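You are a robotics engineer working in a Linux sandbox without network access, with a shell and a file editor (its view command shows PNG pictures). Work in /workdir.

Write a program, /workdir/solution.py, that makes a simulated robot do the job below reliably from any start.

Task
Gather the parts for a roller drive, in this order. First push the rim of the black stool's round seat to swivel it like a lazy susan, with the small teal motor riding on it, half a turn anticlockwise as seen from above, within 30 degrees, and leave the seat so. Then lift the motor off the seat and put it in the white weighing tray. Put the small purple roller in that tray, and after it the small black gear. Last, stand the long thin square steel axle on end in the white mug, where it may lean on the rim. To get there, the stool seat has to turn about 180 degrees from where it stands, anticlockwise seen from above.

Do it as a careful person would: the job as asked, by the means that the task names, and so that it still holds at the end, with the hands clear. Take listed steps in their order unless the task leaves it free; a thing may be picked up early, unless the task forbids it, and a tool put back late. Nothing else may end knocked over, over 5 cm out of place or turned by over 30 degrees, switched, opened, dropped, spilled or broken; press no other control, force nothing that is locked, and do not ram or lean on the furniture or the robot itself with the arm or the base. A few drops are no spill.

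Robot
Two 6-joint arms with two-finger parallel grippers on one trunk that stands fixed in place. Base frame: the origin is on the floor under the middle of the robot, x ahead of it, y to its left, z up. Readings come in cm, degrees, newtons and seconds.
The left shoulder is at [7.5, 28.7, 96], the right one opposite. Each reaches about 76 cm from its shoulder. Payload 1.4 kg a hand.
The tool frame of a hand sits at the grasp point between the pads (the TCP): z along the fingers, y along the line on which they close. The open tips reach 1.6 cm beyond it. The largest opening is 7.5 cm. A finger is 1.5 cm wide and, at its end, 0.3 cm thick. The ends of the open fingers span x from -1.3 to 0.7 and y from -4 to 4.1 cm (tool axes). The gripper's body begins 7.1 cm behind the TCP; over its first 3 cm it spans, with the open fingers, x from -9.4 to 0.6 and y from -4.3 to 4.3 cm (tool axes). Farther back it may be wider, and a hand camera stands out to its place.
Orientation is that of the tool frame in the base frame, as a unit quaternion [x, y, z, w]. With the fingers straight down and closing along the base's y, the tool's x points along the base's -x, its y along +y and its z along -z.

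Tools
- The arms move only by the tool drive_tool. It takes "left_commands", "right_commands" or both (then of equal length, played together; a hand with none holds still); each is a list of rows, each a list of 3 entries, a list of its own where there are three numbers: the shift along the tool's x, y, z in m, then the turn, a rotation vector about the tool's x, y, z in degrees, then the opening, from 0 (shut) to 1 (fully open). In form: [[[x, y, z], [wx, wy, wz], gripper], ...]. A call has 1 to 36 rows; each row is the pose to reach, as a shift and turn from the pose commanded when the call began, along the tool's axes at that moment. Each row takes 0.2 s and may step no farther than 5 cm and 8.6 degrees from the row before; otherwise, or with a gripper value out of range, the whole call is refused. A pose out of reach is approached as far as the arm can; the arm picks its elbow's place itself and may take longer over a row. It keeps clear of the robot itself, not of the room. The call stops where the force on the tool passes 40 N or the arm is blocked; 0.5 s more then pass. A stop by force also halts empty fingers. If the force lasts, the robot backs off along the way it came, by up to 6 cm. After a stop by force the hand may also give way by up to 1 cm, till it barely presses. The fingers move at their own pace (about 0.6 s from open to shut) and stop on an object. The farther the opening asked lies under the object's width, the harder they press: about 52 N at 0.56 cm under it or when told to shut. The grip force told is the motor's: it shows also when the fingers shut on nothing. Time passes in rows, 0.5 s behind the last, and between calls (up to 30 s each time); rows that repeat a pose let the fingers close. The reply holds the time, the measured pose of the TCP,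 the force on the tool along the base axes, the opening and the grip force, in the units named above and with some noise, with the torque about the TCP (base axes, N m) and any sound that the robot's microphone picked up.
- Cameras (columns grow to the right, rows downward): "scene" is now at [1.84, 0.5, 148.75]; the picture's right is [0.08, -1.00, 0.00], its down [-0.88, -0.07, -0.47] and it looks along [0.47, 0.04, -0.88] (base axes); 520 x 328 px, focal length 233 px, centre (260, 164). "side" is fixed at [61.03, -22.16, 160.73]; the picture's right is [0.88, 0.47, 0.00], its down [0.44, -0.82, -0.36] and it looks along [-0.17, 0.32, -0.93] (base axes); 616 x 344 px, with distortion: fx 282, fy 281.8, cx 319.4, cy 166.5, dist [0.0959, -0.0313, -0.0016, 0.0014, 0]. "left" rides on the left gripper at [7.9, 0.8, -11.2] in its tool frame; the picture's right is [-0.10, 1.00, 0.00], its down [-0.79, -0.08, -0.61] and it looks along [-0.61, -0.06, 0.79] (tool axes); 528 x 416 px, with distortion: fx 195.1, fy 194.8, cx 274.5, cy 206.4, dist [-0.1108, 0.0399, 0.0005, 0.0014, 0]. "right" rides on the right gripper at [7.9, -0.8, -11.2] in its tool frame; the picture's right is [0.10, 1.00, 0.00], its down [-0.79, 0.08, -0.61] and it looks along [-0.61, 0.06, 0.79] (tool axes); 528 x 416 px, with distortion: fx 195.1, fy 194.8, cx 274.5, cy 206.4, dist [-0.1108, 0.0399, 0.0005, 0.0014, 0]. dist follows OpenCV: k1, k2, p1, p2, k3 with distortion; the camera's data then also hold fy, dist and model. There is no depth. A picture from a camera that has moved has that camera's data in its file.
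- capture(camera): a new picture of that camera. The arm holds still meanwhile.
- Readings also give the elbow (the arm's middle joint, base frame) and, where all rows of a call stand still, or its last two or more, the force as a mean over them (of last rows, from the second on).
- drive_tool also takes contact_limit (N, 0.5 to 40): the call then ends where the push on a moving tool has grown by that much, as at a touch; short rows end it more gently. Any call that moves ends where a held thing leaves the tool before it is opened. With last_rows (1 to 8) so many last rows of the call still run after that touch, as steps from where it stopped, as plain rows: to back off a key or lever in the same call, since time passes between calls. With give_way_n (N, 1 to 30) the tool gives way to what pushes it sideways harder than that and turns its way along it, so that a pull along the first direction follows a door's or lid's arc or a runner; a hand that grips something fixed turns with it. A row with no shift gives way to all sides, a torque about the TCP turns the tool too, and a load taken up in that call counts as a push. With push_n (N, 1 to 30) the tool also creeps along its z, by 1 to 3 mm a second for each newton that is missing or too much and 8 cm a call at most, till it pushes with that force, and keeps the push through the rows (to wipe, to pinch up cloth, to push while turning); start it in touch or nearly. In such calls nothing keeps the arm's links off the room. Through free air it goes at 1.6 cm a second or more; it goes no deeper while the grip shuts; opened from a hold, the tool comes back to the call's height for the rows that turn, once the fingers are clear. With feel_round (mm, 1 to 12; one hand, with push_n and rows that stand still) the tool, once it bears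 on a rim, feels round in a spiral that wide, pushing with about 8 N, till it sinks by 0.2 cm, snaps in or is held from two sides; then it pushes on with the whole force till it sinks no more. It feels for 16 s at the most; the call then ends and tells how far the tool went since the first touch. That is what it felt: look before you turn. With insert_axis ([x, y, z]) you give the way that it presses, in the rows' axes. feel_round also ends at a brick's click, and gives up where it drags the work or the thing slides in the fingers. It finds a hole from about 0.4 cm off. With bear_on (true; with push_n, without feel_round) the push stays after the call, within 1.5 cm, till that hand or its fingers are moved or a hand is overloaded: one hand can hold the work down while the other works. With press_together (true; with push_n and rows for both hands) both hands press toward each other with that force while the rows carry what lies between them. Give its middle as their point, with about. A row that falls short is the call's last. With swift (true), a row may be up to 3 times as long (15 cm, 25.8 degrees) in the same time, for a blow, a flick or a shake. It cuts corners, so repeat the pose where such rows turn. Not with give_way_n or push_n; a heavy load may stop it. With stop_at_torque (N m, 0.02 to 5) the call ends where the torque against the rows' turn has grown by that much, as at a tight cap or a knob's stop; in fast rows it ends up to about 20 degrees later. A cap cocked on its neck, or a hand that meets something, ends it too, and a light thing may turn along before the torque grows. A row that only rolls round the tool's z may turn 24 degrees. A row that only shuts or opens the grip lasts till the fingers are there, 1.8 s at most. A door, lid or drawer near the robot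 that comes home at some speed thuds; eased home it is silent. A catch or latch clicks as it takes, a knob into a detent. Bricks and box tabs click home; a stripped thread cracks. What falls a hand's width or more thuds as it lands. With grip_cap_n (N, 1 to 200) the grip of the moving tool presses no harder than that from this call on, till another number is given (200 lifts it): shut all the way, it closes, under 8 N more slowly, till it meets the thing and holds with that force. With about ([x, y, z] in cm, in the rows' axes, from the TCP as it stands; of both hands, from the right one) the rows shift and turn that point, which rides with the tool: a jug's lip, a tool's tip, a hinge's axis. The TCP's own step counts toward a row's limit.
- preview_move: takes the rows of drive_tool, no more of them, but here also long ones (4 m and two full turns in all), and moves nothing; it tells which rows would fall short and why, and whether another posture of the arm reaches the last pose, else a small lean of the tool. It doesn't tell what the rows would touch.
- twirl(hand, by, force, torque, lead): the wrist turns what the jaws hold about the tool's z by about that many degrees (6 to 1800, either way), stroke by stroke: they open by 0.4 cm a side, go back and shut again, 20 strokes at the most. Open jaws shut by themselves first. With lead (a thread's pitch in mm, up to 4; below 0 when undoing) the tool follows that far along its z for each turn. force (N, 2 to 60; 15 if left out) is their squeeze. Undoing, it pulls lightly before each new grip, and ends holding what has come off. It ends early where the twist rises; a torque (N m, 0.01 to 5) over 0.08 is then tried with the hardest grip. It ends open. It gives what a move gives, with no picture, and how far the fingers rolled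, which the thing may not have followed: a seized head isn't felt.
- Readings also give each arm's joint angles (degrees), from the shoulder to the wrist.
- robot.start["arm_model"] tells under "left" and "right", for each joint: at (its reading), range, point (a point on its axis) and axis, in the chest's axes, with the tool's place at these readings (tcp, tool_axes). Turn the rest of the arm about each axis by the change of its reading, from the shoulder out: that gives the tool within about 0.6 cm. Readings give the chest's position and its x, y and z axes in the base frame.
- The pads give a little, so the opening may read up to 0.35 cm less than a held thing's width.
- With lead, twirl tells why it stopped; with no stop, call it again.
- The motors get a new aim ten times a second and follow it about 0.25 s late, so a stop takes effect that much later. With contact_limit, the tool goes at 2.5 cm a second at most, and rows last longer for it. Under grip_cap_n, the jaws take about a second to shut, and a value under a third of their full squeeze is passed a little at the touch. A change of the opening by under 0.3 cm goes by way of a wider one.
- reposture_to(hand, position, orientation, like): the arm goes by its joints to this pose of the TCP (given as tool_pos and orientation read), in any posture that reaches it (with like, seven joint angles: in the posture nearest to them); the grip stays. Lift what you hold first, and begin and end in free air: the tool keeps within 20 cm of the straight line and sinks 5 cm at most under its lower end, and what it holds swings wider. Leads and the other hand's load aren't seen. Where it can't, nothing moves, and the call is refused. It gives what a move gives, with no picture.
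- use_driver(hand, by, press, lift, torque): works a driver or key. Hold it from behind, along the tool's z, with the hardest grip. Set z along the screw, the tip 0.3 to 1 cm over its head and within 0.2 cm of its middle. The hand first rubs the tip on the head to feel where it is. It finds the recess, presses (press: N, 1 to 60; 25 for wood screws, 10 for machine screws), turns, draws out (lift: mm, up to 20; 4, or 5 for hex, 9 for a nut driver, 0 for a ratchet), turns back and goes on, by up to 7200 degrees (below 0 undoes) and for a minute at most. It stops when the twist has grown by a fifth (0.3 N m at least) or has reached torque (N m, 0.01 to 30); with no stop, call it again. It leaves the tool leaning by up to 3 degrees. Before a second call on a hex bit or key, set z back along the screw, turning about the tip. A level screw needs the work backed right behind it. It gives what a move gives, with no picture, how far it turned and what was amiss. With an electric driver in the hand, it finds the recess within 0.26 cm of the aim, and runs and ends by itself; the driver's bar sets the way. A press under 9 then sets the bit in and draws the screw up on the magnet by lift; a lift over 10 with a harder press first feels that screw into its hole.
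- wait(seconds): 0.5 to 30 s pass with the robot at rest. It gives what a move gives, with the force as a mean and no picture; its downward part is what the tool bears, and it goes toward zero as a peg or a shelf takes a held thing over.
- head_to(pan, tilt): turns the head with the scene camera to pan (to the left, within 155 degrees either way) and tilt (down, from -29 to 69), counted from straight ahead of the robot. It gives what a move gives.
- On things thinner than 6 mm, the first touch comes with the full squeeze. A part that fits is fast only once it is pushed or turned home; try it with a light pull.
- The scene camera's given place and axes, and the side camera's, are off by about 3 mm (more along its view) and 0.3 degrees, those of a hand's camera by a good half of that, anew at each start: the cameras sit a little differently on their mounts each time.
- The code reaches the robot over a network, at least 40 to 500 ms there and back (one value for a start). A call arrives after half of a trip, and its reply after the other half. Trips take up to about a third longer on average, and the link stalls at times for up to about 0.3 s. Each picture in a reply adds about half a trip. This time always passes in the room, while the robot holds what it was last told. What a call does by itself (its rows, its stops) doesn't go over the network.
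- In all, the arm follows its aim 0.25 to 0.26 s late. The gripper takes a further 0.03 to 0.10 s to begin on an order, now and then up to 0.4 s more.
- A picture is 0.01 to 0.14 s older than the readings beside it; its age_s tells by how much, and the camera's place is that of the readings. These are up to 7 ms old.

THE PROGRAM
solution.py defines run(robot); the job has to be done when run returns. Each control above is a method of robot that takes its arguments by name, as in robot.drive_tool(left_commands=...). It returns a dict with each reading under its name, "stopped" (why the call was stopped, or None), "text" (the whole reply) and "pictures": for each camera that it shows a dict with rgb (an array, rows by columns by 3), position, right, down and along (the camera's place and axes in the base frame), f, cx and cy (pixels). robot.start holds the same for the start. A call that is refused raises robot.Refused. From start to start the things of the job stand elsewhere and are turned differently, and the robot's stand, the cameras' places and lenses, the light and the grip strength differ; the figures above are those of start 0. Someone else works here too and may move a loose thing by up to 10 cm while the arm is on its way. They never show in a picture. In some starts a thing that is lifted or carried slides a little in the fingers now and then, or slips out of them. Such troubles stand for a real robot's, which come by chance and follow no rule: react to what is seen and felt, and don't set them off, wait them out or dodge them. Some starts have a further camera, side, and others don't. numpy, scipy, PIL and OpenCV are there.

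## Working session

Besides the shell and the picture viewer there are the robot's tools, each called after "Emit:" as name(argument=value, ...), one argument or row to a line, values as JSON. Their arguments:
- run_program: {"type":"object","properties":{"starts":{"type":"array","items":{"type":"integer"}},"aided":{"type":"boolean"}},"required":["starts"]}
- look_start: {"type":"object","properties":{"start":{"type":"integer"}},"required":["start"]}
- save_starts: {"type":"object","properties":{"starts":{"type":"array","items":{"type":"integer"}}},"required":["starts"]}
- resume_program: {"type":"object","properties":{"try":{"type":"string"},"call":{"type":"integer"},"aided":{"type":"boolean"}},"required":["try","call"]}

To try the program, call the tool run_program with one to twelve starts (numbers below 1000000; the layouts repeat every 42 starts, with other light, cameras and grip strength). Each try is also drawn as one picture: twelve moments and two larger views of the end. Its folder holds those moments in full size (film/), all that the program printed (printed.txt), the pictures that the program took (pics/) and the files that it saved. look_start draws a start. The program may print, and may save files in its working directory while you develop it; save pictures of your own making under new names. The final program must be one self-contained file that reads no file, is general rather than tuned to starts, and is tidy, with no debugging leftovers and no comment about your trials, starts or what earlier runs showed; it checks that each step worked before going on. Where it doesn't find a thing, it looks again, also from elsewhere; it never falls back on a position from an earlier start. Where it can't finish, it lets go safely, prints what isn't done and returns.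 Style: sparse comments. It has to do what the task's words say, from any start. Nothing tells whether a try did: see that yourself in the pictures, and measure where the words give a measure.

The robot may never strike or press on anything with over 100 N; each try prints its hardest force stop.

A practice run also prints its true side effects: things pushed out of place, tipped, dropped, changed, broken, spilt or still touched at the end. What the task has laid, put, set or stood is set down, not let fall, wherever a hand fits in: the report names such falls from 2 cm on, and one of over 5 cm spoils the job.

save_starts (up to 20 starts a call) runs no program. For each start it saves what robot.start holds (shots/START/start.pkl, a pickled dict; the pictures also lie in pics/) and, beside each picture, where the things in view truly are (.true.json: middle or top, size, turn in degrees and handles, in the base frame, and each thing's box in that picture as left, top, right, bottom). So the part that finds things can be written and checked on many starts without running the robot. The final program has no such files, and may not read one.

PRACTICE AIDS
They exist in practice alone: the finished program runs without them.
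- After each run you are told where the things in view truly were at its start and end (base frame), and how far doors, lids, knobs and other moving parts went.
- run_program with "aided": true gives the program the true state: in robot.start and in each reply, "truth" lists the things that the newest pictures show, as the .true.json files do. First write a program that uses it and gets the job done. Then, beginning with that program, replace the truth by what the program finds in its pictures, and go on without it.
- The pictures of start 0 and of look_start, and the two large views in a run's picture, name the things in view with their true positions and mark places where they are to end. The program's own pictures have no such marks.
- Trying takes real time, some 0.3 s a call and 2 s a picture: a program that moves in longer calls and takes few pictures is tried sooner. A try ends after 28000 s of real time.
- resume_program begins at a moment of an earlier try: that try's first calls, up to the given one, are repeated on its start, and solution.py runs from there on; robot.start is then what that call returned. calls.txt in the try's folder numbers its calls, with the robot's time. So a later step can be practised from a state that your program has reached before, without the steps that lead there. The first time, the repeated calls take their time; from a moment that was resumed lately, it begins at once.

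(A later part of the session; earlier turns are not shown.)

View /tmp/z_end.png

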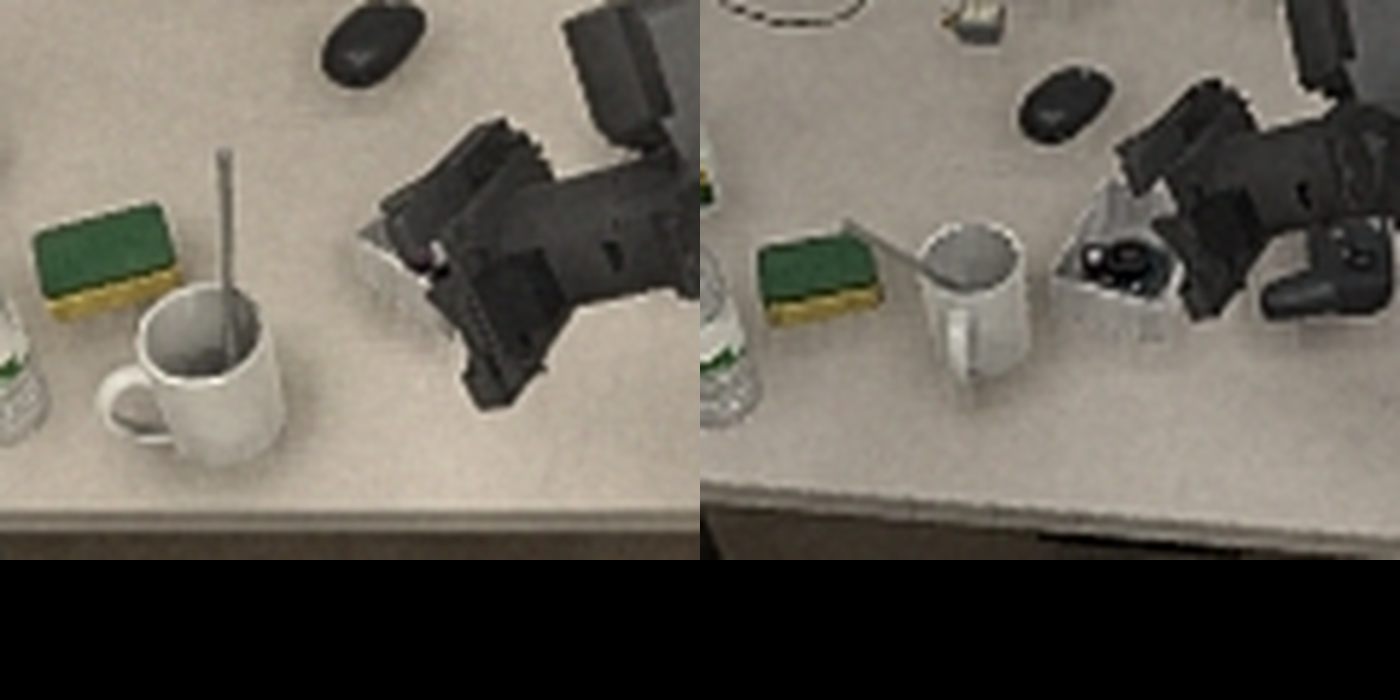

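Emit:
run_program(
  starts=[1036,1037,1038,1039,1040,1041,1042,1043,1044],
)

```text
start 1036: the program ran to its end; ended at 689 s after 264 calls; force stops 0; side effects: none; picture: runs/028_start1036/film.png
truly, at the start (base frame, cm): stool seat middle [45.0, 5.0, 46.3], turned to 0.0 degrees (shut 0.0, open 360.0); spare motor middle [48.1, 16.2, 51.1], turned 162.0 degrees; weighing tray middle [70.0, 8.0, 76.2], turned -90.0 degrees; roller middle [62.1, 0.9, 75.0], turned 41.0 degrees; small spur gear middle [53.6, 14.8, 74.6], turned -89.0 degrees; square axle middle [67.1, -15.0, 74.3], turned 0.0 degrees; mug middle [69.3, 21.3, 78.7], turned -90.0 degrees; power strip switch middle [71.7, -26.4, 77.7], turned to -9.0 degrees (shut -9.0, open 9.0); lid middle [57.0, 40.0, 95.0], turned -90.0 degrees; lift stick middle [72.6, -11.3, 79.7], turned to -0.0 degrees (shut -24.0, open 24.0); rear clamp middle [63.2, -64.2, 89.0], turned to 0.0 degrees (shut -40.0, open 0.0); water bottle middle [57.0, 40.0, 84.6], turned -90.0 degrees; power strip middle [79.7, -23.1, 75.8], turned 23.0 degrees; hood flap middle [59.8, -60.2, 113.0], turned to 0.0 degrees (shut 0.0, open -75.0); game controller middle [76.7, -7.8, 75.9], turned -170.0 degrees; omni wheel middle [51.3, -71.6, 77.5], turned to 0.0 degrees (shut 0.0, open 360.0)
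truly, at the end (base frame, cm): stool seat middle [45.0, 5.0, 46.3], turned to 187.5 degrees (shut 0.0, open 360.0); spare motor middle [70.1, 5.2, 75.9], turned 84.0 degrees; weighing tray middle [70.0, 8.0, 76.2], turned -90.0 degrees; roller middle [72.8, 10.5, 75.3], turned 54.0 degrees; small spur gear middle [69.5, 11.0, 74.9], turned -60.0 degrees; square axle middle [67.0, 24.8, 83.0], turned 144.0 degrees; mug middle [69.3, 21.3, 78.7], turned -89.0 degrees; lid middle [57.0, 40.0, 95.0], turned -90.0 degrees; hood flap middle [59.8, -60.2, 113.0], turned to 0.0 degrees (shut 0.0, open -75.0); water bottle middle [57.0, 40.0, 84.6], turned -90.0 degrees
truly, parts that move: stool seat turns from 0 (shut) to 360 (open) degrees: 0 at the start, 0 to 187.5 on the way, 187.5 at the end; power strip switch turns from -9 (shut) to 9 (open) degrees: -9 at the start, -9 to -9 on the way, -9 at the end; lift stick turns from -24 (shut) to 24 (open) degrees: -0 at the start, -0.1 to -0 on the way, -0.1 at the end; rear clamp turns from -40 (shut) to 0 (open) degrees: 0 at the start, 0 to 0 on the way, 0 at the end; hood flap turns from 0 (shut) to -75 (open) degrees: 0 at the start, 0 to 0 on the way, 0 at the end; omni wheel turns from 0 (shut) to 360 (open) degrees: 0 at the start, 0 to 0 on the way, 0 at the end; drive stick turns from -24 (shut) to 24 (open) degrees: 0 at the start, 0 to 0 on the way, -0 at the end; tank valve turns from 0 (shut) to 10 (open) degrees: 0 at the start, 0 to 0 on the way, 0 at the end
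Done.

start 1037: the program ran to its end; ended at 734 s after 263 calls; force stops 0; side effects: none; picture: runs/028_start1037/film.png
truly, at the start (base frame, cm): stool seat middle [45.0, 0.0, 46.3], turned to -0.0 degrees (shut 0.0, open 360.0); spare motor middle [55.4, 0.9, 51.1], turned 127.0 degrees; weighing tray middle [71.7, 6.3, 76.2], turned -100.0 degrees; roller middle [59.1, -1.5, 75.0], turned -157.0 degrees; small spur gear middle [51.5, 10.6, 74.6], turned 150.0 degrees; square axle middle [67.1, -20.0, 74.3], turned 0.0 degrees; mug middle [66.8, 20.0, 78.7], turned 0.0 degrees; lid middle [57.0, 35.0, 95.0], turned -90.0 degrees; water bottle middle [57.0, 35.0, 84.6], turned -90.0 degrees
truly, at the end (base frame, cm): stool seat middle [45.0, 0.0, 46.3], turned to 182.8 degrees (shut 0.0, open 360.0); spare motor middle [71.5, 4.0, 75.9], turned -103.0 degrees; weighing tray middle [71.7, 6.7, 76.2], turned -100.0 degrees; roller middle [75.2, 7.9, 75.3], turned -120.0 degrees; small spur gear middle [72.5, 10.3, 74.9], turned 85.0 degrees; square axle middle [67.7, 19.4, 83.0], turned -12.0 degrees; mug middle [66.8, 20.0, 78.7], turned 0.0 degrees; lid middle [57.0, 35.0, 95.0], turned -90.0 degrees; water bottle middle [57.0, 35.0, 84.6], turned -90.0 degrees; hood flap middle [59.8, -65.2, 113.0], turned to 0.0 degrees (shut 0.0, open -75.0)
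truly, parts that move: stool seat turns from 0 (shut) to 360 (open) degrees: -0 at the start, -0.2 to 182.8 on the way, 182.8 at the end; hood flap turns from 0 (shut) to -75 (open) degrees: 0 at the start, 0 to 0 on the way, 0 at the end; surface cleaner trigger turns from 0 (shut) to 20 (open) degrees: -0 at the start, -0 to -0 on the way, -0 at the end; omni wheel turns from 0 (shut) to 360 (open) degrees: 0 at the start, 0 to 0 on the way, 0 at the end; rear clamp turns from -40 (shut) to 0 (open) degrees: 0 at the start, 0 to 0 on the way, 0 at the end; tank valve turns from 0 (shut) to 10 (open) degrees: 0 at the start, 0 to 0 on the way, 0 at the end; omni wheel turns from 0 (shut) to 360 (open) degrees: 0 at the start, 0 to 0 on the way, 0 at the end; air vent button slides from 0 (shut) to 2 (open) mm: -0 at the start, -0 to -0 on the way, -0 at the end
Done.

start 1038: the program ran to its end; ended at 709 s after 251 calls; force stops 0; side effects: none; picture: runs/028_start1038/film.png
truly, at the start (base frame, cm): stool seat middle [45.0, 0.0, 46.3], turned to -0.0 degrees (shut 0.0, open 360.0); spare motor middle [46.2, 6.2, 51.1], turned 23.0 degrees; weighing tray middle [67.1, 6.9, 76.2], turned -102.0 degrees; roller middle [56.1, 3.0, 75.0], turned -149.0 degrees; small spur gear middle [51.8, 13.4, 74.6], turned 178.0 degrees; square axle middle [67.1, -20.0, 74.3], turned 0.0 degrees; mug middle [66.8, 20.0, 78.7], turned 0.0 degrees; power strip switch middle [71.7, -31.4, 77.7], turned to -9.0 degrees (shut -9.0, open 9.0); lift stick middle [72.6, -16.3, 79.7], turned to -0.0 degrees (shut -24.0, open 24.0); claw button middle [74.9, -14.1, 78.4], slid to -0.0 (shut 0.0, open 0.2); lid middle [57.0, 35.0, 95.0], turned -90.0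 degrees; power strip middle [79.7, -28.1, 75.8], turned 23.0 degrees; game controller middle [76.7, -12.8, 75.9], turned -170.0 degrees; water bottle middle [57.0, 35.0, 84.6], turned -90.0 degrees
truly, at the end (base frame, cm): stool seat middle [45.0, 0.0, 46.3], turned to 175.2 degrees (shut 0.0, open 360.0); spare motor middle [67.3, 4.7, 75.9], turned -111.0 degrees; weighing tray middle [67.1, 7.0, 76.2], turned -102.0 degrees; roller middle [66.4, 11.5, 75.3], turned -110.0 degrees; small spur gear middle [69.9, 8.9, 74.9], turned 164.0 degrees; square axle middle [63.0, 22.0, 83.0], turned 142.0 degrees; mug middle [66.8, 20.0, 78.7], turned 0.0 degrees; lid middle [57.0, 35.0, 95.0], turned -90.0 degrees; hood flap middle [59.8, -65.2, 113.0], turned to 0.0 degrees (shut 0.0, open -75.0); water bottle middle [57.0, 35.0, 84.6], turned -90.0 degrees
truly, parts that move: stool seat turns from 0 (shut) to 360 (open) degrees: -0 at the start, -0 to 175.2 on the way, 175.2 at the end; power strip switch turns from -9 (shut) to 9 (open) degrees: -9 at the start, -9 to -9 on the way, -9 at the end; lift stick turns from -24 (shut) to 24 (open) degrees: -0 at the start, -0 to -0 on the way, -0 at the end; claw button slides from 0 (shut) to 2 (open) mm: -0 at the start, -0 to -0 on the way, -0 at the end; hood flap turns from 0 (shut) to -75 (open) degrees: 0 at the start, 0 to 0 on the way, 0 at the end; omni wheel turns from 0 (shut) to 360 (open) degrees: 0 at the start, 0 to 0 on the way, 0 at the end; rear clamp turns from -40 (shut) to 0 (open) degrees: 0 at the start, 0 to 0 on the way, 0 at the end; omni wheel turns from 0 (shut) to 360 (open) degrees: 0 at the start, 0 to 0 on the way, 0 at the end
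Setback: the motor slipped out of the left hand
Done.

start 1039: the program ran to its end; ended at 594 s after 226 calls; force stops 0; side effects: none; picture: runs/028_start1039/film.png
truly, at the start (base frame, cm): stool seat middle [45.0, 5.0, 46.3], turned to -0.0 degrees (shut 0.0, open 360.0); spare motor middle [49.1, 5.5, 51.1], turned -107.0 degrees; weighing tray middle [70.6, 11.8, 76.2], turned -175.0 degrees; roller middle [52.8, 6.5, 75.0], turned -72.0 degrees; small spur gear middle [56.8, 22.9, 74.6], turned 0.0 degrees; square axle middle [67.1, -15.0, 74.3], turned 0.0 degrees; mug middle [66.8, 25.0, 78.7], turned 0.0 degrees; power strip switch middle [71.7, -26.4, 77.7], turned to -9.0 degrees (shut -9.0, open 9.0); lid middle [57.0, 40.0, 95.0], turned -90.0 degrees; lift stick middle [72.6, -11.3, 79.7], turned to -0.0 degrees (shut -24.0, open 24.0); rear clamp middle [63.2, -64.2, 89.0], turned to 0.0 degrees (shut -40.0, open 0.0); water bottle middle [57.0, 40.0, 84.6], turned -90.0 degrees; claw button middle [74.9, -9.1, 78.4], slid to -0.0 (shut 0.0, open 0.2); power strip middle [79.7, -23.1, 75.8], turned 23.0 degrees; controller power button middle [77.1, -9.8, 78.4], slid to -0.0 (shut 0.0, open 0.2); game controller middle [76.7, -7.8, 75.9], turned -170.0 degrees
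truly, at the end (base frame, cm): stool seat middle [45.0, 5.0, 46.3], turned to 177.6 degrees (shut 0.0, open 360.0); spare motor middle [69.2, 11.5, 75.9], turned 93.0 degrees; weighing tray middle [70.3, 13.3, 76.2], turned -177.0 degrees; roller middle [75.1, 10.8, 75.3], turned -49.0 degrees; small spur gear middle [74.2, 15.1, 74.9], turned -27.0 degrees; square axle middle [63.0, 26.9, 83.1], turned 143.0 degrees; mug middle [66.8, 25.0, 78.7], turned 0.0 degrees; lid middle [57.0, 40.0, 95.0], turned -90.0 degrees; hood flap middle [59.8, -60.2, 113.0], turned to 0.0 degrees (shut 0.0, open -75.0); water bottle middle [57.0, 40.0, 84.6], turned -90.0 degrees
truly, parts that move: stool seat turns from 0 (shut) to 360 (open) degrees: -0 at the start, -0 to 177.6 on the way, 177.6 at the end; power strip switch turns from -9 (shut) to 9 (open) degrees: -9 at the start, -9 to -9 on the way, -9 at the end; lift stick turns from -24 (shut) to 24 (open) degrees: -0 at the start, -0 to -0 on the way, -0 at the end; rear clamp turns from -40 (shut) to 0 (open) degrees: 0 at the start, 0 to 0 on the way, 0 at the end; claw button slides from 0 (shut) to 2 (open) mm: -0 at the start, -0 to -0 on the way, -0 at the end; controller power button slides from 0 (shut) to 2 (open) mm: -0 at the start, -0 to -0 on the way, -0 at the end; hood flap turns from 0 (shut) to -75 (open) degrees: 0 at the start, 0 to 0 on the way, 0 at the end; conveyor button slides from 0 (shut) to 2 (open) mm: -0 at the start, -0 to -0 on the way, -0 at the end
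Setback: the gear did not show where it was expected
Done.

start 1040: the program ran to its end; ended at 513 s after 221 calls; force stops 0; side effects: none; picture: runs/028_start1040/film.png
truly, at the start (base frame, cm): stool seat middle [45.0, 5.0, 46.3], turned to 0.0 degrees (shut 0.0, open 360.0); spare motor middle [50.5, -4.3, 51.1], turned -90.0 degrees; weighing tray middle [72.2, 8.4, 76.2], turned -94.0 degrees; roller middle [52.3, -7.5, 75.0], turned -156.0 degrees; small spur gear middle [59.0, 12.2, 74.6], turned -119.0 degrees; square axle middle [67.1, -15.0, 74.3], turned 0.0 degrees; mug middle [61.9, 22.6, 78.7], turned -175.0 degrees; lid middle [57.0, 40.0, 95.0], turned -90.0 degrees; water bottle middle [57.0, 40.0, 84.6], turned -90.0 degrees
truly, at the end (base frame, cm): stool seat middle [45.0, 5.0, 46.3], turned to 175.8 degrees (shut 0.0, open 360.0); spare motor middle [73.6, 5.7, 75.9], turned 79.0 degrees; weighing tray middle [72.8, 8.6, 76.2], turned -94.0 degrees; roller middle [72.3, 11.6, 75.3], turned -122.0 degrees; small spur gear middle [75.7, 11.1, 76.3], turned -69.0 degrees; square axle middle [66.5, 23.0, 83.0], turned 10.0 degrees; mug middle [61.9, 22.6, 78.7], turned -175.0 degrees; lid middle [57.0, 40.0, 95.0], turned -90.0 degrees; hood flap middle [59.8, -60.2, 113.0], turned to 0.0 degrees (shut 0.0, open -75.0); water bottle middle [57.0, 40.0, 84.6], turned -90.0 degrees
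truly, parts that move: stool seat turns from 0 (shut) to 360 (open) degrees: 0 at the start, 0 to 175.8 on the way, 175.8 at the end; hood flap turns from 0 (shut) to -75 (open) degrees: 0 at the start, 0 to 0 on the way, 0 at the end; lift stick turns from -24 (shut) to 24 (open) degrees: -0 at the start, -0 to -0 on the way, -0 at the end; drive stick turns from -24 (shut) to 24 (open) degrees: 0 at the start, 0 to 0 on the way, 0 at the end; power strip switch turns from -9 (shut) to 9 (open) degrees: -9 at the start, -9 to -9 on the way, -9 at the end; omni wheel turns from 0 (shut) to 360 (open) degrees: 0 at the start, 0 to 0 on the way, 0 at the end; rear clamp turns from -40 (shut) to 0 (open) degrees: 0 at the start, 0 to 0 on the way, 0 at the end; omni wheel turns from 0 (shut) to 360 (open) degrees: 0 at the start, 0 to 0 on the way, 0 at the end
Done.

start 1041: the program ran to its end; ended at 643 s after 247 calls; force stops 0; side effects: none; picture: runs/028_start1041/film.png
truly, at the start (base frame, cm): stool seat middle [45.0, 0.0, 46.3], turned to -0.0 degrees (shut 0.0, open 360.0); spare motor middle [50.7, 3.7, 51.1], turned 103.0 degrees; weighing tray middle [70.0, 3.0, 76.2], turned -90.0 degrees; roller middle [58.8, -4.6, 75.0], turned 60.0 degrees; small spur gear middle [53.3, 14.3, 74.6], turned 87.0 degrees; square axle middle [67.1, -20.0, 74.3], turned 0.0 degrees; mug middle [68.9, 16.6, 78.7], turned 16.0 degrees; lid middle [57.0, 35.0, 95.0], turned -90.0 degrees
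truly, at the end (base frame, cm): stool seat middle [45.0, 0.0, 46.3], turned to 179.4 degrees (shut 0.0, open 360.0); spare motor middle [70.3, 0.3, 75.9], turned -89.0 degrees; weighing tray middle [69.9, 3.1, 76.2], turned -90.0 degrees; roller middle [72.2, 7.3, 75.3], turned 132.0 degrees; small spur gear middle [69.4, 5.7, 74.9], turned 100.0 degrees; square axle middle [69.6, 14.6, 83.0], turned -25.0 degrees; mug middle [68.9, 16.6, 78.7], turned 16.0 degrees; lid middle [57.0, 35.0, 95.0], turned -90.0 degrees; hood flap middle [59.8, -65.2, 113.0], turned to 0.0 degrees (shut 0.0, open -75.0); water bottle middle [57.0, 35.0, 84.6], turned -90.0 degrees
truly, parts that move: stool seat turns from 0 (shut) to 360 (open) degrees: -0 at the start, -0 to 179.4 on the way, 179.4 at the end; hood flap turns from 0 (shut) to -75 (open) degrees: 0 at the start, 0 to 0 on the way, 0 at the end; lift stick turns from -24 (shut) to 24 (open) degrees: -0 at the start, -0 to -0 on the way, -0 at the end; drive stick turns from -24 (shut) to 24 (open) degrees: 0 at the start, 0 to 0 on the way, -0 at the end; omni wheel turns from 0 (shut) to 360 (open) degrees: 0 at the start, 0 to 0 on the way, 0 at the end; rear clamp turns from -40 (shut) to 0 (open) degrees: 0 at the start, 0 to 0 on the way, 0 at the end; tank valve turns from 0 (shut) to 10 (open) degrees: 0 at the start, 0 to 0 on the way, 0 at the end; omni wheel turns from 0 (shut) to 360 (open) degrees: 0 at the start, 0 to 0 on the way, 0 at the end
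Done.

start 1042: the program ran to its end; ended at 719 s after 235 calls; force stops 0; side effects: none; picture: runs/028_start1042/film.png
truly, at the start (base frame, cm): stool seat middle [38.9, -31.8, 46.3], turned to -0.0 degrees (shut 0.0, open 360.0); spare motor middle [37.4, -33.7, 51.1], turned -50.0 degrees; weighing tray middle [71.3, -45.7, 76.2], turned 77.0 degrees; roller middle [48.0, -39.7, 75.0], turned -159.0 degrees; small spur gear middle [52.5, -35.1, 74.6], turned 163.0 degrees; square axle middle [40.4, -61.6, 74.3], turned -45.0 degrees; mug middle [60.4, -28.3, 78.7], turned 145.0 degrees
truly, at the end (base frame, cm): stool seat middle [38.9, -31.8, 46.3], turned to 169.5 degrees (shut 0.0, open 360.0); spare motor middle [71.7, -47.7, 75.9], turned 75.0 degrees; weighing tray middle [71.4, -45.3, 76.2], turned 76.0 degrees; roller middle [75.1, -42.7, 75.3], turned -130.0 degrees; small spur gear middle [72.0, -41.7, 74.9], turned 169.0 degrees; square axle middle [63.5, -34.2, 83.0], turned -118.0 degrees; mug middle [60.3, -35.6, 78.7], turned 151.0 degrees; lift stick middle [48.3, -61.4, 79.7], turned to 0.2 degrees (shut -24.0, open 24.0); power strip switch middle [35.5, -72.9, 77.7], turned to -9.0 degrees (shut -9.0, open 9.0)
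truly, parts that move: stool seat turns from 0 (shut) to 360 (open) degrees: -0 at the start, -3.5 to 169.7 on the way, 169.5 at the end; lift stick turns from -24 (shut) to 24 (open) degrees: -0 at the start, -0 to 0.2 on the way, 0.2 at the end; power strip switch turns from -9 (shut) to 9 (open) degrees: -9 at the start, -9 to -9 on the way, -9 at the end; drive stick turns from -24 (shut) to 24 (open) degrees: 0 at the start, 0 to 0 on the way, 0 at the end; surface cleaner trigger turns from 0 (shut) to 20 (open) degrees: -0 at the start, -0 to -0 on the way, -0 at the end; claw button slides from 0 (shut) to 2 (open) mm: -0 at the start, -0 to -0 on the way, -0 at the end; controller power button slides from 0 (shut) to 2 (open) mm: -0 at the start, -0 to -0 on the way, -0 at the end; conveyor button slides from 0 (shut) to 2 (open) mm: -0 at the start, -0 to -0 on the way, -0 at the end
Done.

start 1043: the program ran to its end; ended at 588 s after 236 calls; force stops 0; side effects: none; picture: runs/028_start1043/film.png
truly, at the start (base frame, cm): stool seat middle [45.0, 5.0, 46.3], turned to -0.0 degrees (shut 0.0, open 360.0); spare motor middle [45.0, 4.5, 51.1], turned 22.0 degrees; weighing tray middle [79.9, 14.6, 76.2], turned -79.0 degrees; roller middle [54.8, -11.3, 75.0], turned -161.0 degrees; small spur gear middle [55.9, 10.8, 74.6], turned 77.0 degrees; square axle middle [67.1, -15.0, 74.3], turned 0.0 degrees; mug middle [61.9, 21.0, 78.7], turned 146.0 degrees; lid middle [57.0, 40.0, 95.0], turned -90.0 degrees
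truly, at the end (base frame, cm): stool seat middle [45.0, 5.0, 46.3], turned to 175.2 degrees (shut 0.0, open 360.0); spare motor middle [80.1, 14.5, 75.9], turned -74.0 degrees; weighing tray middle [79.9, 14.5, 76.2], turned -79.0 degrees; roller middle [79.3, 10.8, 75.3], turned -142.0 degrees; small spur gear middle [79.3, 18.4, 74.9], turned -8.0 degrees; square axle middle [61.7, 22.2, 83.0], turned 132.0 degrees; mug middle [61.9, 21.0, 78.7], turned 146.0 degrees; lid middle [57.0, 40.0, 95.0], turned -90.0 degrees; hood flap middle [59.8, -60.2, 113.0], turned to 0.0 degrees (shut 0.0, open -75.0); water bottle middle [57.0, 40.0, 84.6], turned -90.0 degrees
truly, parts that move: stool seat turns from 0 (shut) to 360 (open) degrees: -0 at the start, -0 to 175.2 on the way, 175.2 at the end; hood flap turns from 0 (shut) to -75 (open) degrees: 0 at the start, 0 to 0 on the way, 0 at the end; lift stick turns from -24 (shut) to 24 (open) degrees: -0 at the start, -0 to -0 on the way, -0 at the end; claw button slides from 0 (shut) to 2 (open) mm: -0 at the start, -0 to -0 on the way, -0 at the end; controller power button slides from 0 (shut) to 2 (open) mm: -0 at the start, -0 to -0 on the way, -0 at the end; conveyor button slides from 0 (shut) to 2 (open) mm: -0 at the start, -0 to -0 on the way, -0 at the end; drive stick turns from -24 (shut) to 24 (open) degrees: 0 at the start, 0 to 0 on the way, 0 at the end; omni wheel turns from 0 (shut) to 360 (open) degrees: 0 at the start, 0 to 0 on the way, 0 at the end
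Done.

start 1044: the program ran to its end; ended at 736 s after 284 calls; force stops 0; side effects: none; picture: runs/028_start1044/film.png
truly, at the start (base frame, cm): stool seat middle [50.0, 0.0, 46.3], turned to 0.0 degrees (shut 0.0, open 360.0); spare motor middle [47.0, 2.4, 51.1], turned -58.0 degrees; weighing tray middle [77.6, 7.5, 76.2], turned -80.0 degrees; roller middle [61.7, 1.7, 75.0], turned -143.0 degrees; small spur gear middle [62.4, 12.4, 74.6], turned 105.0 degrees; square axle middle [72.1, -20.0, 74.3], turned 0.0 degrees; mug middle [71.8, 20.0, 78.7], turned 0.0 degrees; lid middle [62.0, 35.0, 95.0], turned -90.0 degrees; water bottle middle [62.0, 35.0, 84.6], turned -90.0 degrees
truly, at the end (base frame, cm): stool seat middle [50.0, 0.0, 46.3], turned to 179.9 degrees (shut 0.0, open 360.0); spare motor middle [78.5, 7.8, 75.9], turned 110.0 degrees; weighing tray middle [77.4, 7.9, 76.2], turned -82.0 degrees; roller middle [75.9, 11.3, 75.3], turned -126.0 degrees; small spur gear middle [79.9, 2.9, 76.2], turned 6.0 degrees; square axle middle [70.7, 20.0, 84.8], turned -44.0 degrees; mug middle [71.8, 20.0, 78.7], turned 0.0 degrees; lid middle [62.0, 35.0, 95.0], turned -90.0 degrees
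truly, parts that move: stool seat turns from 0 (shut) to 360 (open) degrees: 0 at the start, -0.2 to 179.9 on the way, 179.9 at the end; hood flap turns from 0 (shut) to -75 (open) degrees: 0 at the start, 0 to 0 on the way, 0 at the end; omni wheel turns from 0 (shut) to 360 (open) degrees: 0 at the start, 0 to 0 on the way, 0 at the end; lift stick turns from -24 (shut) to 24 (open) degrees: -0 at the start, -0 to -0 on the way, -0 at the end; power strip switch turns from -9 (shut) to 9 (open) degrees: -9 at the start, -9 to -9 on the way, -9 at the end; drive stick turns from -24 (shut) to 24 (open) degrees: 0 at the start, 0 to 0 on the way, -0 at the end; claw button slides from 0 (shut) to 2 (open) mm: -0 at the start, -0 to -0 on the way, -0 at the end; conveyor button slides from 0 (shut) to 2 (open) mm: -0 at the start, -0 to -0 on the way, -0 at the end
Setback: the roller did not show where it was expected
Done.
```

View /workdir/runs/028_start1042/film.png

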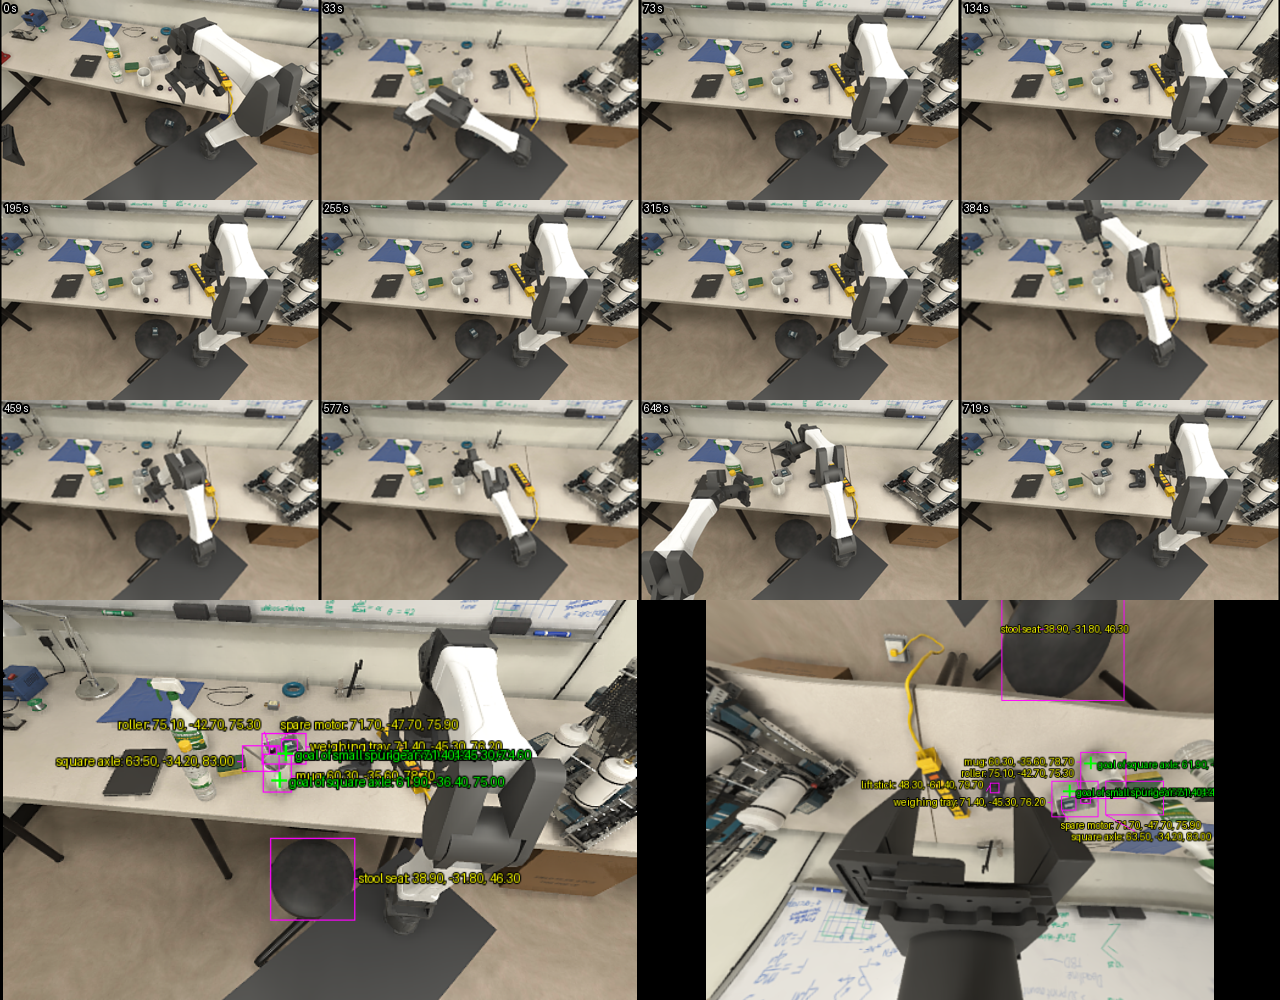

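Emit:
run_program(
  starts=[1045,1046,1047,1048,1049,1050,1051,1052,1053],
)

```text
start 1045: the program ran to its end; ended at 604 s after 232 calls; force stops 0; side effects: none; picture: runs/029_start1045/film.png
truly, at the start (base frame, cm): stool seat middle [50.0, 5.0, 46.3], turned to -0.0 degrees (shut 0.0, open 360.0); spare motor middle [54.3, 14.8, 51.1], turned -152.0 degrees; weighing tray middle [77.7, 16.4, 76.2], turned 92.0 degrees; roller middle [56.9, 2.4, 75.0], turned 158.0 degrees; small spur gear middle [62.7, 8.4, 74.6], turned 118.0 degrees; square axle middle [72.1, -15.0, 74.3], turned 0.0 degrees; mug middle [60.9, 22.0, 78.7], turned -167.0 degrees; power strip switch middle [76.7, -26.4, 77.7], turned to -9.0 degrees (shut -9.0, open 9.0); lid middle [62.0, 40.0, 95.0], turned -90.0 degrees; lift stick middle [77.6, -11.3, 79.7], turned to -0.0 degrees (shut -24.0, open 24.0); rear clamp middle [68.2, -64.2, 89.0], turned to 0.0 degrees (shut -40.0, open 0.0)
truly, at the end (base frame, cm): stool seat middle [50.0, 5.0, 46.3], turned to 177.4 degrees (shut 0.0, open 360.0); spare motor middle [78.2, 13.9, 75.9], turned 95.0 degrees; weighing tray middle [77.7, 16.4, 76.2], turned 92.0 degrees; roller middle [78.8, 18.0, 75.3], turned -172.0 degrees; small spur gear middle [76.0, 19.9, 74.9], turned 148.0 degrees; square axle middle [64.2, 20.2, 83.1], turned -69.0 degrees; mug middle [60.9, 22.3, 78.7], turned -167.0 degrees; lid middle [62.0, 40.0, 95.0], turned -90.0 degrees; hood flap middle [64.8, -60.2, 113.0], turned to 0.0 degrees (shut 0.0, open -75.0)
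truly, parts that move: stool seat turns from 0 (shut) to 360 (open) degrees: -0 at the start, -0.1 to 177.4 on the way, 177.4 at the end; power strip switch turns from -9 (shut) to 9 (open) degrees: -9 at the start, -9 to -9 on the way, -9 at the end; lift stick turns from -24 (shut) to 24 (open) degrees: -0 at the start, -0 to -0 on the way, -0 at the end; rear clamp turns from -40 (shut) to 0 (open) degrees: 0 at the start, 0 to 0 on the way, 0 at the end; hood flap turns from 0 (shut) to -75 (open) degrees: 0 at the start, 0 to 0 on the way, 0 at the end; omni wheel turns from 0 (shut) to 360 (open) degrees: 0 at the start, 0 to 0 on the way, 0 at the end; omni wheel turns from 0 (shut) to 360 (open) degrees: 0 at the start, 0 to 0 on the way, 0 at the end; claw button slides from 0 (shut) to 2 (open) mm: -0 at the start, -0 to -0 on the way, -0 at the end
Done.

start 1046: the program ran to its end; ended at 602 s after 244 calls; force stops 0; side effects: none; picture: runs/029_start1046/film.png
truly, at the start (base frame, cm): stool seat middle [50.0, -5.0, 46.3], turned to -0.0 degrees (shut 0.0, open 360.0); spare motor middle [56.9, -2.9, 51.1], turned -168.0 degrees; weighing tray middle [68.9, 1.9, 76.2], turned 52.0 degrees; roller middle [55.9, 1.4, 75.0], turned -73.0 degrees; small spur gear middle [58.4, 13.8, 74.6], turned -59.0 degrees; square axle middle [72.1, -25.0, 74.3], turned 0.0 degrees; mug middle [71.8, 15.0, 78.7], turned 0.0 degrees; lid middle [62.0, 30.0, 95.0], turned -90.0 degrees
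truly, at the end (base frame, cm): stool seat middle [50.0, -5.0, 46.3], turned to 179.0 degrees (shut 0.0, open 360.0); spare motor middle [68.4, 0.8, 75.9], turned 50.0 degrees; weighing tray middle [69.1, 2.0, 76.2], turned 52.0 degrees; roller middle [70.2, 6.6, 75.3], turned -57.0 degrees; small spur gear middle [73.0, 3.5, 74.9], turned -49.0 degrees; square axle middle [69.1, 17.7, 83.0], turned 115.0 degrees; mug middle [71.8, 15.0, 78.7], turned 0.0 degrees; lid middle [62.0, 30.0, 95.0], turned -90.0 degrees
truly, parts that move: stool seat turns from 0 (shut) to 360 (open) degrees: -0 at the start, -0 to 179 on the way, 179 at the end; omni wheel turns from 0 (shut) to 360 (open) degrees: 0 at the start, 0 to 0 on the way, 0 at the end; hood flap turns from 0 (shut) to -75 (open) degrees: 0 at the start, 0 to 0 on the way, 0 at the end; rear clamp turns from -40 (shut) to 0 (open) degrees: 0 at the start, 0 to 0 on the way, 0 at the end; surface cleaner trigger turns from 0 (shut) to 20 (open) degrees: -0 at the start, -0 to -0 on the way, -0 at the end; lift stick turns from -24 (shut) to 24 (open) degrees: -0 at the start, -0 to -0 on the way, 0 at the end; drive stick turns from -24 (shut) to 24 (open) degrees: 0 at the start, 0 to 0 on the way, 0 at the end; power strip switch turns from -9 (shut) to 9 (open) degrees: -9 at the start, -9 to -9 on the way, -9 at the end
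Done.

start 1047: the program ran to its end; ended at 585 s after 226 calls; force stops 0; side effects: none; picture: runs/029_start1047/film.png
truly, at the start (base frame, cm): stool seat middle [46.0, -24.7, 46.3], turned to 0.0 degrees (shut 0.0, open 360.0); spare motor middle [54.6, -26.4, 51.1], turned 152.0 degrees; weighing tray middle [77.6, -34.8, 76.2], turned 122.0 degrees; roller middle [56.8, -37.0, 75.0], turned -176.0 degrees; small spur gear middle [53.3, -27.2, 74.6], turned 168.0 degrees; square axle middle [47.4, -54.5, 74.3], turned -45.0 degrees; mug middle [68.2, -19.7, 78.7], turned 44.0 degrees; lift stick middle [54.0, -55.8, 79.7], turned to -0.0 degrees (shut -24.0, open 24.0); power strip switch middle [42.6, -65.8, 77.7], turned to -9.0 degrees (shut -9.0, open 9.0)
truly, at the end (base frame, cm): stool seat middle [46.0, -24.7, 46.3], turned to 181.4 degrees (shut 0.0, open 360.0); spare motor middle [78.6, -36.6, 75.9], turned -65.0 degrees; weighing tray middle [77.5, -34.6, 76.2], turned 120.0 degrees; roller middle [75.9, -33.3, 75.3], turned -164.0 degrees; small spur gear middle [78.2, -29.6, 76.4], turned -140.0 degrees; square axle middle [65.5, -23.4, 83.0], turned 57.0 degrees; mug middle [68.2, -19.7, 78.7], turned 44.0 degrees; hood flap middle [10.4, -81.3, 113.0], turned to 0.0 degrees (shut 0.0, open -75.0); power strip switch middle [42.6, -65.8, 77.7], turned to -9.0 degrees (shut -9.0, open 9.0); lift stick middle [54.0, -55.8, 79.7], turned to -0.0 degrees (shut -24.0, open 24.0); rear clamp middle [9.9, -86.5, 89.0], turned to 0.0 degrees (shut -40.0, open 0.0)
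truly, parts that move: stool seat turns from 0 (shut) to 360 (open) degrees: 0 at the start, -0.9 to 181.4 on the way, 181.4 at the end; lift stick turns from -24 (shut) to 24 (open) degrees: -0 at the start, -0 to -0 on the way, -0 at the end; power strip switch turns from -9 (shut) to 9 (open) degrees: -9 at the start, -9 to -9 on the way, -9 at the end; hood flap turns from 0 (shut) to -75 (open) degrees: 0 at the start, 0 to 0 on the way, 0 at the end; rear clamp turns from -40 (shut) to 0 (open) degrees: 0 at the start, 0 to 0 on the way, 0 at the end; drive stick turns from -24 (shut) to 24 (open) degrees: 0 at the start, 0 to 0 on the way, 0 at the end; surface cleaner trigger turns from 0 (shut) to 20 (open) degrees: -0 at the start, -0 to -0 on the way, -0 at the end; claw button slides from 0 (shut) to 2 (open) mm: -0 at the start, -0 to -0 on the way, -0 at the end
Done.

start 1048: the program ran to its end; ended at 667 s after 265 calls; force stops 0; side effects: none; picture: runs/029_start1048/film.png
truly, at the start (base frame, cm): stool seat middle [45.0, 0.0, 46.3], turned to -0.0 degrees (shut 0.0, open 360.0); spare motor middle [51.3, 2.3, 51.1], turned -58.0 degrees; weighing tray middle [67.7, 1.9, 76.2], turned 7.0 degrees; roller middle [55.4, -10.2, 75.0], turned 169.0 degrees; small spur gear middle [51.0, 12.9, 74.6], turned 105.0 degrees; square axle middle [67.1, -20.0, 74.3], turned 0.0 degrees; mug middle [65.9, 16.4, 78.7], turned 1.0 degrees; lid middle [57.0, 35.0, 95.0], turned -90.0 degrees; water bottle middle [57.0, 35.0, 84.6], turned -90.0 degrees
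truly, at the end (base frame, cm): stool seat middle [45.0, 0.0, 46.3], turned to 179.8 degrees (shut 0.0, open 360.0); spare motor middle [70.4, 1.6, 75.9], turned 47.0 degrees; weighing tray middle [67.6, 1.8, 76.2], turned 7.0 degrees; roller middle [65.2, -0.8, 75.3], turned -161.0 degrees; small spur gear middle [64.6, 2.9, 74.9], turned 26.0 degrees; square axle middle [63.2, 19.1, 83.2], turned 122.0 degrees; mug middle [65.9, 16.4, 78.7], turned 1.0 degrees; lid middle [57.0, 35.0, 95.0], turned -90.0 degrees; water bottle middle [57.0, 35.0, 84.6], turned -90.0 degrees; hood flap middle [59.8, -65.2, 113.0], turned to 0.0 degrees (shut 0.0, open -75.0)
truly, parts that move: stool seat turns from 0 (shut) to 360 (open) degrees: -0 at the start, -0 to 179.8 on the way, 179.8 at the end; hood flap turns from 0 (shut) to -75 (open) degrees: 0 at the start, 0 to 0 on the way, 0 at the end; surface cleaner trigger turns from 0 (shut) to 20 (open) degrees: -0 at the start, -0 to -0 on the way, -0 at the end; omni wheel turns from 0 (shut) to 360 (open) degrees: 0 at the start, 0 to 0 on the way, 0 at the end; rear clamp turns from -40 (shut) to 0 (open) degrees: 0 at the start, 0 to 0 on the way, 0 at the end; omni wheel turns from 0 (shut) to 360 (open) degrees: 0 at the start, 0 to 0 on the way, 0 at the end; air vent button slides from 0 (shut) to 2 (open) mm: -0 at the start, -0 to -0 on the way, -0 at the end; lift stick turns from -24 (shut) to 24 (open) degrees: -0 at the start, -0 to -0 on the way, -0 at the end
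Done.

start 1049: the program ran to its end; ended at 736 s after 280 calls; force stops 0; side effects: none; picture: runs/029_start1049/film.png
truly, at the start (base frame, cm): stool seat middle [45.0, 5.0, 46.3], turned to -0.0 degrees (shut 0.0, open 360.0); spare motor middle [49.9, -5.7, 51.1], turned 135.0 degrees; weighing tray middle [70.6, 9.5, 76.2], turned 83.0 degrees; roller middle [52.1, -2.2, 75.0], turned -33.0 degrees; small spur gear middle [52.2, 17.3, 74.6], turned 0.0 degrees; square axle middle [67.1, -15.0, 74.3], turned 0.0 degrees; mug middle [63.8, 22.4, 78.7], turned 11.0 degrees
truly, at the end (base frame, cm): stool seat middle [45.0, 5.0, 46.3], turned to 173.2 degrees (shut 0.0, open 360.0); spare motor middle [69.5, 7.9, 75.9], turned -97.0 degrees; weighing tray middle [68.8, 10.2, 76.2], turned 82.0 degrees; roller middle [72.9, 14.4, 75.5], turned -96.0 degrees; small spur gear middle [70.6, 12.0, 74.9], turned 14.0 degrees; square axle middle [59.2, 21.8, 83.0], turned -174.0 degrees; mug middle [63.8, 22.4, 78.7], turned 11.0 degrees; lid middle [57.0, 40.0, 95.0], turned -90.0 degrees; hood flap middle [59.8, -60.2, 113.0], turned to 0.0 degrees (shut 0.0, open -75.0); water bottle middle [57.0, 40.0, 84.6], turned -90.0 degrees
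truly, parts that move: stool seat turns from 0 (shut) to 360 (open) degrees: -0 at the start, -0 to 173.3 on the way, 173.2 at the end; hood flap turns from 0 (shut) to -75 (open) degrees: 0 at the start, 0 to 0 on the way, 0 at the end; lift stick turns from -24 (shut) to 24 (open) degrees: -0 at the start, -0 to -0 on the way, 0 at the end; controller power button slides from 0 (shut) to 2 (open) mm: -0 at the start, -0 to -0 on the way, -0 at the end; drive stick turns from -24 (shut) to 24 (open) degrees: 0 at the start, 0 to 0 on the way, 0 at the end; power strip switch turns from -9 (shut) to 9 (open) degrees: -9 at the start, -9 to -9 on the way, -9 at the end; omni wheel turns from 0 (shut) to 360 (open) degrees: 0 at the start, 0 to 0 on the way, 0 at the end; claw button slides from 0 (shut) to 2 (open) mm: -0 at the start, -0 to -0 on the way, -0 at the end
Setback: the gear caught on the tray's rim
Setback: the axle slipped out of the right hand
Setback: stopped in row 1 (right hand): the held thing left the tool; the commanded pose is now the measured one
Done.

start 1050: the program ran to its end; ended at 685 s after 253 calls; force stops 0; side effects: none; picture: runs/029_start1050/film.png
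truly, at the start (base frame, cm): stool seat middle [45.0, 0.0, 46.3], turned to -0.0 degrees (shut 0.0, open 360.0); spare motor middle [43.1, -7.5, 51.1], turned -151.0 degrees; weighing tray middle [70.1, 7.1, 76.2], turned -10.0 degrees; roller middle [55.3, -7.9, 75.0], turned -6.0 degrees; small spur gear middle [51.9, 10.0, 74.6], turned 155.0 degrees; square axle middle [67.1, -20.0, 74.3], turned 0.0 degrees; mug middle [55.2, 22.6, 78.7], turned 123.0 degrees; lid middle [57.0, 35.0, 95.0], turned -90.0 degrees; water bottle middle [57.0, 35.0, 84.6], turned -90.0 degrees
truly, at the end (base frame, cm): stool seat middle [45.0, 0.0, 46.3], turned to 169.2 degrees (shut 0.0, open 360.0); spare motor middle [69.5, 5.6, 75.9], turned 69.0 degrees; weighing tray middle [70.3, 7.5, 76.2], turned -9.0 degrees; roller middle [75.1, 8.6, 75.3], turned -24.0 degrees; small spur gear middle [71.9, 9.0, 75.8], turned 125.0 degrees; square axle middle [53.6, 19.9, 83.1], turned -159.0 degrees; mug middle [55.2, 22.6, 78.7], turned 123.0 degrees; lid middle [57.0, 35.0, 95.0], turned -90.0 degrees; hood flap middle [59.8, -65.2, 113.0], turned to 0.0 degrees (shut 0.0, open -75.0); water bottle middle [57.0, 35.0, 84.6], turned -90.0 degrees
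truly, parts that move: stool seat turns from 0 (shut) to 360 (open) degrees: -0 at the start, -0.1 to 169.3 on the way, 169.2 at the end; hood flap turns from 0 (shut) to -75 (open) degrees: 0 at the start, 0 to 0 on the way, 0 at the end; surface cleaner trigger turns from 0 (shut) to 20 (open) degrees: -0 at the start, -0 to -0 on the way, -0 at the end; omni wheel turns from 0 (shut) to 360 (open) degrees: 0 at the start, 0 to 0 on the way, 0 at the end; rear clamp turns from -40 (shut) to 0 (open) degrees: 0 at the start, 0 to 0 on the way, 0 at the end; omni wheel turns from 0 (shut) to 360 (open) degrees: 0 at the start, 0 to 0 on the way, 0 at the end; tank valve turns from 0 (shut) to 10 (open) degrees: 0 at the start, 0 to 0 on the way, 0 at the end; omni wheel turns from 0 (shut) to 360 (open) degrees: 0 at the start, 0 to 0 on the way, 0 at the end
Done.

start 1051: the program ran to its end; ended at 624 s after 257 calls; force stops 0; side effects: none; picture: runs/029_start1051/film.png
truly, at the start (base frame, cm): stool seat middle [45.0, 5.0, 46.3], turned to -0.0 degrees (shut 0.0, open 360.0); spare motor middle [44.9, -6.2, 51.1], turned -102.0 degrees; weighing tray middle [77.6, 13.5, 76.2], turned -152.0 degrees; roller middle [51.9, 9.8, 75.0], turned -83.0 degrees; small spur gear middle [58.2, 14.3, 74.6], turned -24.0 degrees; square axle middle [67.1, -15.0, 74.3], turned 0.0 degrees; mug middle [61.1, 22.8, 78.7], turned 173.0 degrees; lid middle [57.0, 40.0, 95.0], turned -90.0 degrees; water bottle middle [57.0, 40.0, 84.6], turned -90.0 degrees
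truly, at the end (base frame, cm): stool seat middle [45.0, 5.0, 46.3], turned to 177.2 degrees (shut 0.0, open 360.0); spare motor middle [78.3, 15.0, 75.9], turned 94.0 degrees; weighing tray middle [76.2, 14.6, 76.2], turned -155.0 degrees; roller middle [75.1, 10.6, 75.3], turned -120.0 degrees; small spur gear middle [73.6, 13.5, 76.3], turned -59.0 degrees; square axle middle [65.7, 22.0, 83.0], turned -14.0 degrees; mug middle [61.1, 22.8, 78.7], turned 173.0 degrees; lid middle [57.0, 40.0, 95.0], turned -90.0 degrees; hood flap middle [59.8, -60.2, 113.0], turned to 0.0 degrees (shut 0.0, open -75.0); water bottle middle [57.0, 40.0, 84.6], turned -90.0 degrees
truly, parts that move: stool seat turns from 0 (shut) to 360 (open) degrees: -0 at the start, -0 to 177.2 on the way, 177.2 at the end; hood flap turns from 0 (shut) to -75 (open) degrees: 0 at the start, 0 to 0 on the way, 0 at the end; lift stick turns from -24 (shut) to 24 (open) degrees: -0 at the start, -0 to -0 on the way, -0 at the end; controller power button slides from 0 (shut) to 2 (open) mm: -0 at the start, -0 to -0 on the way, -0 at the end; drive stick turns from -24 (shut) to 24 (open) degrees: 0 at the start, 0 to 0 on the way, 0 at the end; power strip switch turns from -9 (shut) to 9 (open) degrees: -9 at the start, -9 to -9 on the way, -9 at the end; rear clamp turns from -40 (shut) to 0 (open) degrees: 0 at the start, 0 to 0 on the way, 0 at the end; omni wheel turns from 0 (shut) to 360 (open) degrees: 0 at the start, 0 to 0 on the way, 0 at the end
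Done.

start 1052: the program ran to its end; ended at 581 s after 232 calls; force stops 0; side effects: none; picture: runs/029_start1052/film.png
truly, at the start (base frame, cm): stool seat middle [50.0, 5.0, 46.3], turned to 0.0 degrees (shut 0.0, open 360.0); spare motor middle [59.4, -2.6, 51.1], turned 179.0 degrees; weighing tray middle [71.4, 9.2, 76.2], turned -94.0 degrees; roller middle [61.0, -5.8, 75.0], turned -8.0 degrees; small spur gear middle [55.9, 22.4, 74.6], turned -81.0 degrees; square axle middle [72.1, -15.0, 74.3], turned 0.0 degrees; mug middle [77.3, 21.4, 78.7], turned 0.0 degrees
truly, at the end (base frame, cm): stool seat middle [50.0, 5.0, 46.3], turned to 189.4 degrees (shut 0.0, open 360.0); spare motor middle [71.7, 7.4, 75.9], turned 82.0 degrees; weighing tray middle [71.2, 10.0, 76.2], turned -96.0 degrees; roller middle [73.0, 13.1, 75.6], turned -106.0 degrees; small spur gear middle [69.5, 12.7, 74.9], turned -108.0 degrees; square axle middle [73.5, 23.4, 83.0], turned 142.0 degrees; mug middle [77.3, 21.4, 78.7], turned 0.0 degrees; lid middle [62.0, 40.0, 95.0], turned -90.0 degrees
truly, parts that move: stool seat turns from 0 (shut) to 360 (open) degrees: 0 at the start, 0 to 189.4 on the way, 189.4 at the end; surface cleaner trigger turns from 0 (shut) to 20 (open) degrees: -0 at the start, -0 to -0 on the way, -0 at the end; omni wheel turns from 0 (shut) to 360 (open) degrees: 0 at the start, 0 to 0 on the way, 0 at the end; rear clamp turns from -40 (shut) to 0 (open) degrees: 0 at the start, 0 to 0 on the way, 0 at the end; omni wheel turns from 0 (shut) to 360 (open) degrees: 0 at the start, 0 to 0 on the way, 0 at the end; tank valve turns from 0 (shut) to 10 (open) degrees: 0 at the start, 0 to 0 on the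 way, 0 at the end; hood flap turns from 0 (shut) to -75 (open) degrees: 0 at the start, 0 to 0 on the way, 0 at the end; air vent button slides from 0 (shut) to 2 (open) mm: -0 at the start, -0 to -0 on the way, -0 at the end
Setback: the roller did not show where it was expected
Done.

start 1053: the program ran to its end; ended at 662 s after 234 calls; force stops 0; side effects: none; picture: runs/029_start1053/film.png
truly, at the start (base frame, cm): stool seat middle [45.0, 0.0, 46.3], turned to 0.0 degrees (shut 0.0, open 360.0); spare motor middle [48.1, -2.3, 51.1], turned -140.0 degrees; weighing tray middle [75.4, 5.4, 76.2], turned 83.0 degrees; roller middle [53.7, -7.9, 75.0], turned -71.0 degrees; small spur gear middle [51.7, 0.4, 74.6], turned 129.0 degrees; square axle middle [67.1, -20.0, 74.3], turned 0.0 degrees; mug middle [61.8, 16.1, 78.7], turned 179.0 degrees; lid middle [57.0, 35.0, 95.0], turned -90.0 degrees
truly, at the end (base frame, cm): stool seat middle [45.0, 0.0, 46.3], turned to 177.9 degrees (shut 0.0, open 360.0); spare motor middle [75.0, 3.3, 75.9], turned 95.0 degrees; weighing tray middle [74.9, 5.8, 76.2], turned 80.0 degrees; roller middle [77.8, 9.4, 75.6], turned -98.0 degrees; small spur gear middle [74.1, 8.3, 74.9], turned 133.0 degrees; square axle middle [60.8, 16.4, 83.0], turned 167.0 degrees; mug middle [61.8, 16.1, 78.7], turned 179.0 degrees; lid middle [57.0, 35.0, 95.0], turned -90.0 degrees; hood flap middle [59.8, -65.2, 113.0], turned to 0.0 degrees (shut 0.0, open -75.0); water bottle middle [57.0, 35.0, 84.6], turned -90.0 degrees
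truly, parts that move: stool seat turns from 0 (shut) to 360 (open) degrees: 0 at the start, -0.6 to 177.9 on the way, 177.9 at the end; hood flap turns from 0 (shut) to -75 (open) degrees: 0 at the start, 0 to 0 on the way, 0 at the end; surface cleaner trigger turns from 0 (shut) to 20 (open) degrees: -0 at the start, -0 to -0 on the way, -0 at the end; omni wheel turns from 0 (shut) to 360 (open) degrees: 0 at the start, 0 to 0 on the way, 0 at the end; rear clamp turns from -40 (shut) to 0 (open) degrees: 0 at the start, 0 to 0 on the way, 0 at the end; tank valve turns from 0 (shut) to 10 (open) degrees: 0 at the start, 0 to 0 on the way, 0 at the end; omni wheel turns from 0 (shut) to 360 (open) degrees: 0 at the start, 0 to 0 on the way, 0 at the end; lift stick turns from -24 (shut) to 24 (open) degrees: -0 at the start, -0 to -0 on the way, -0 at the end
Done.
```

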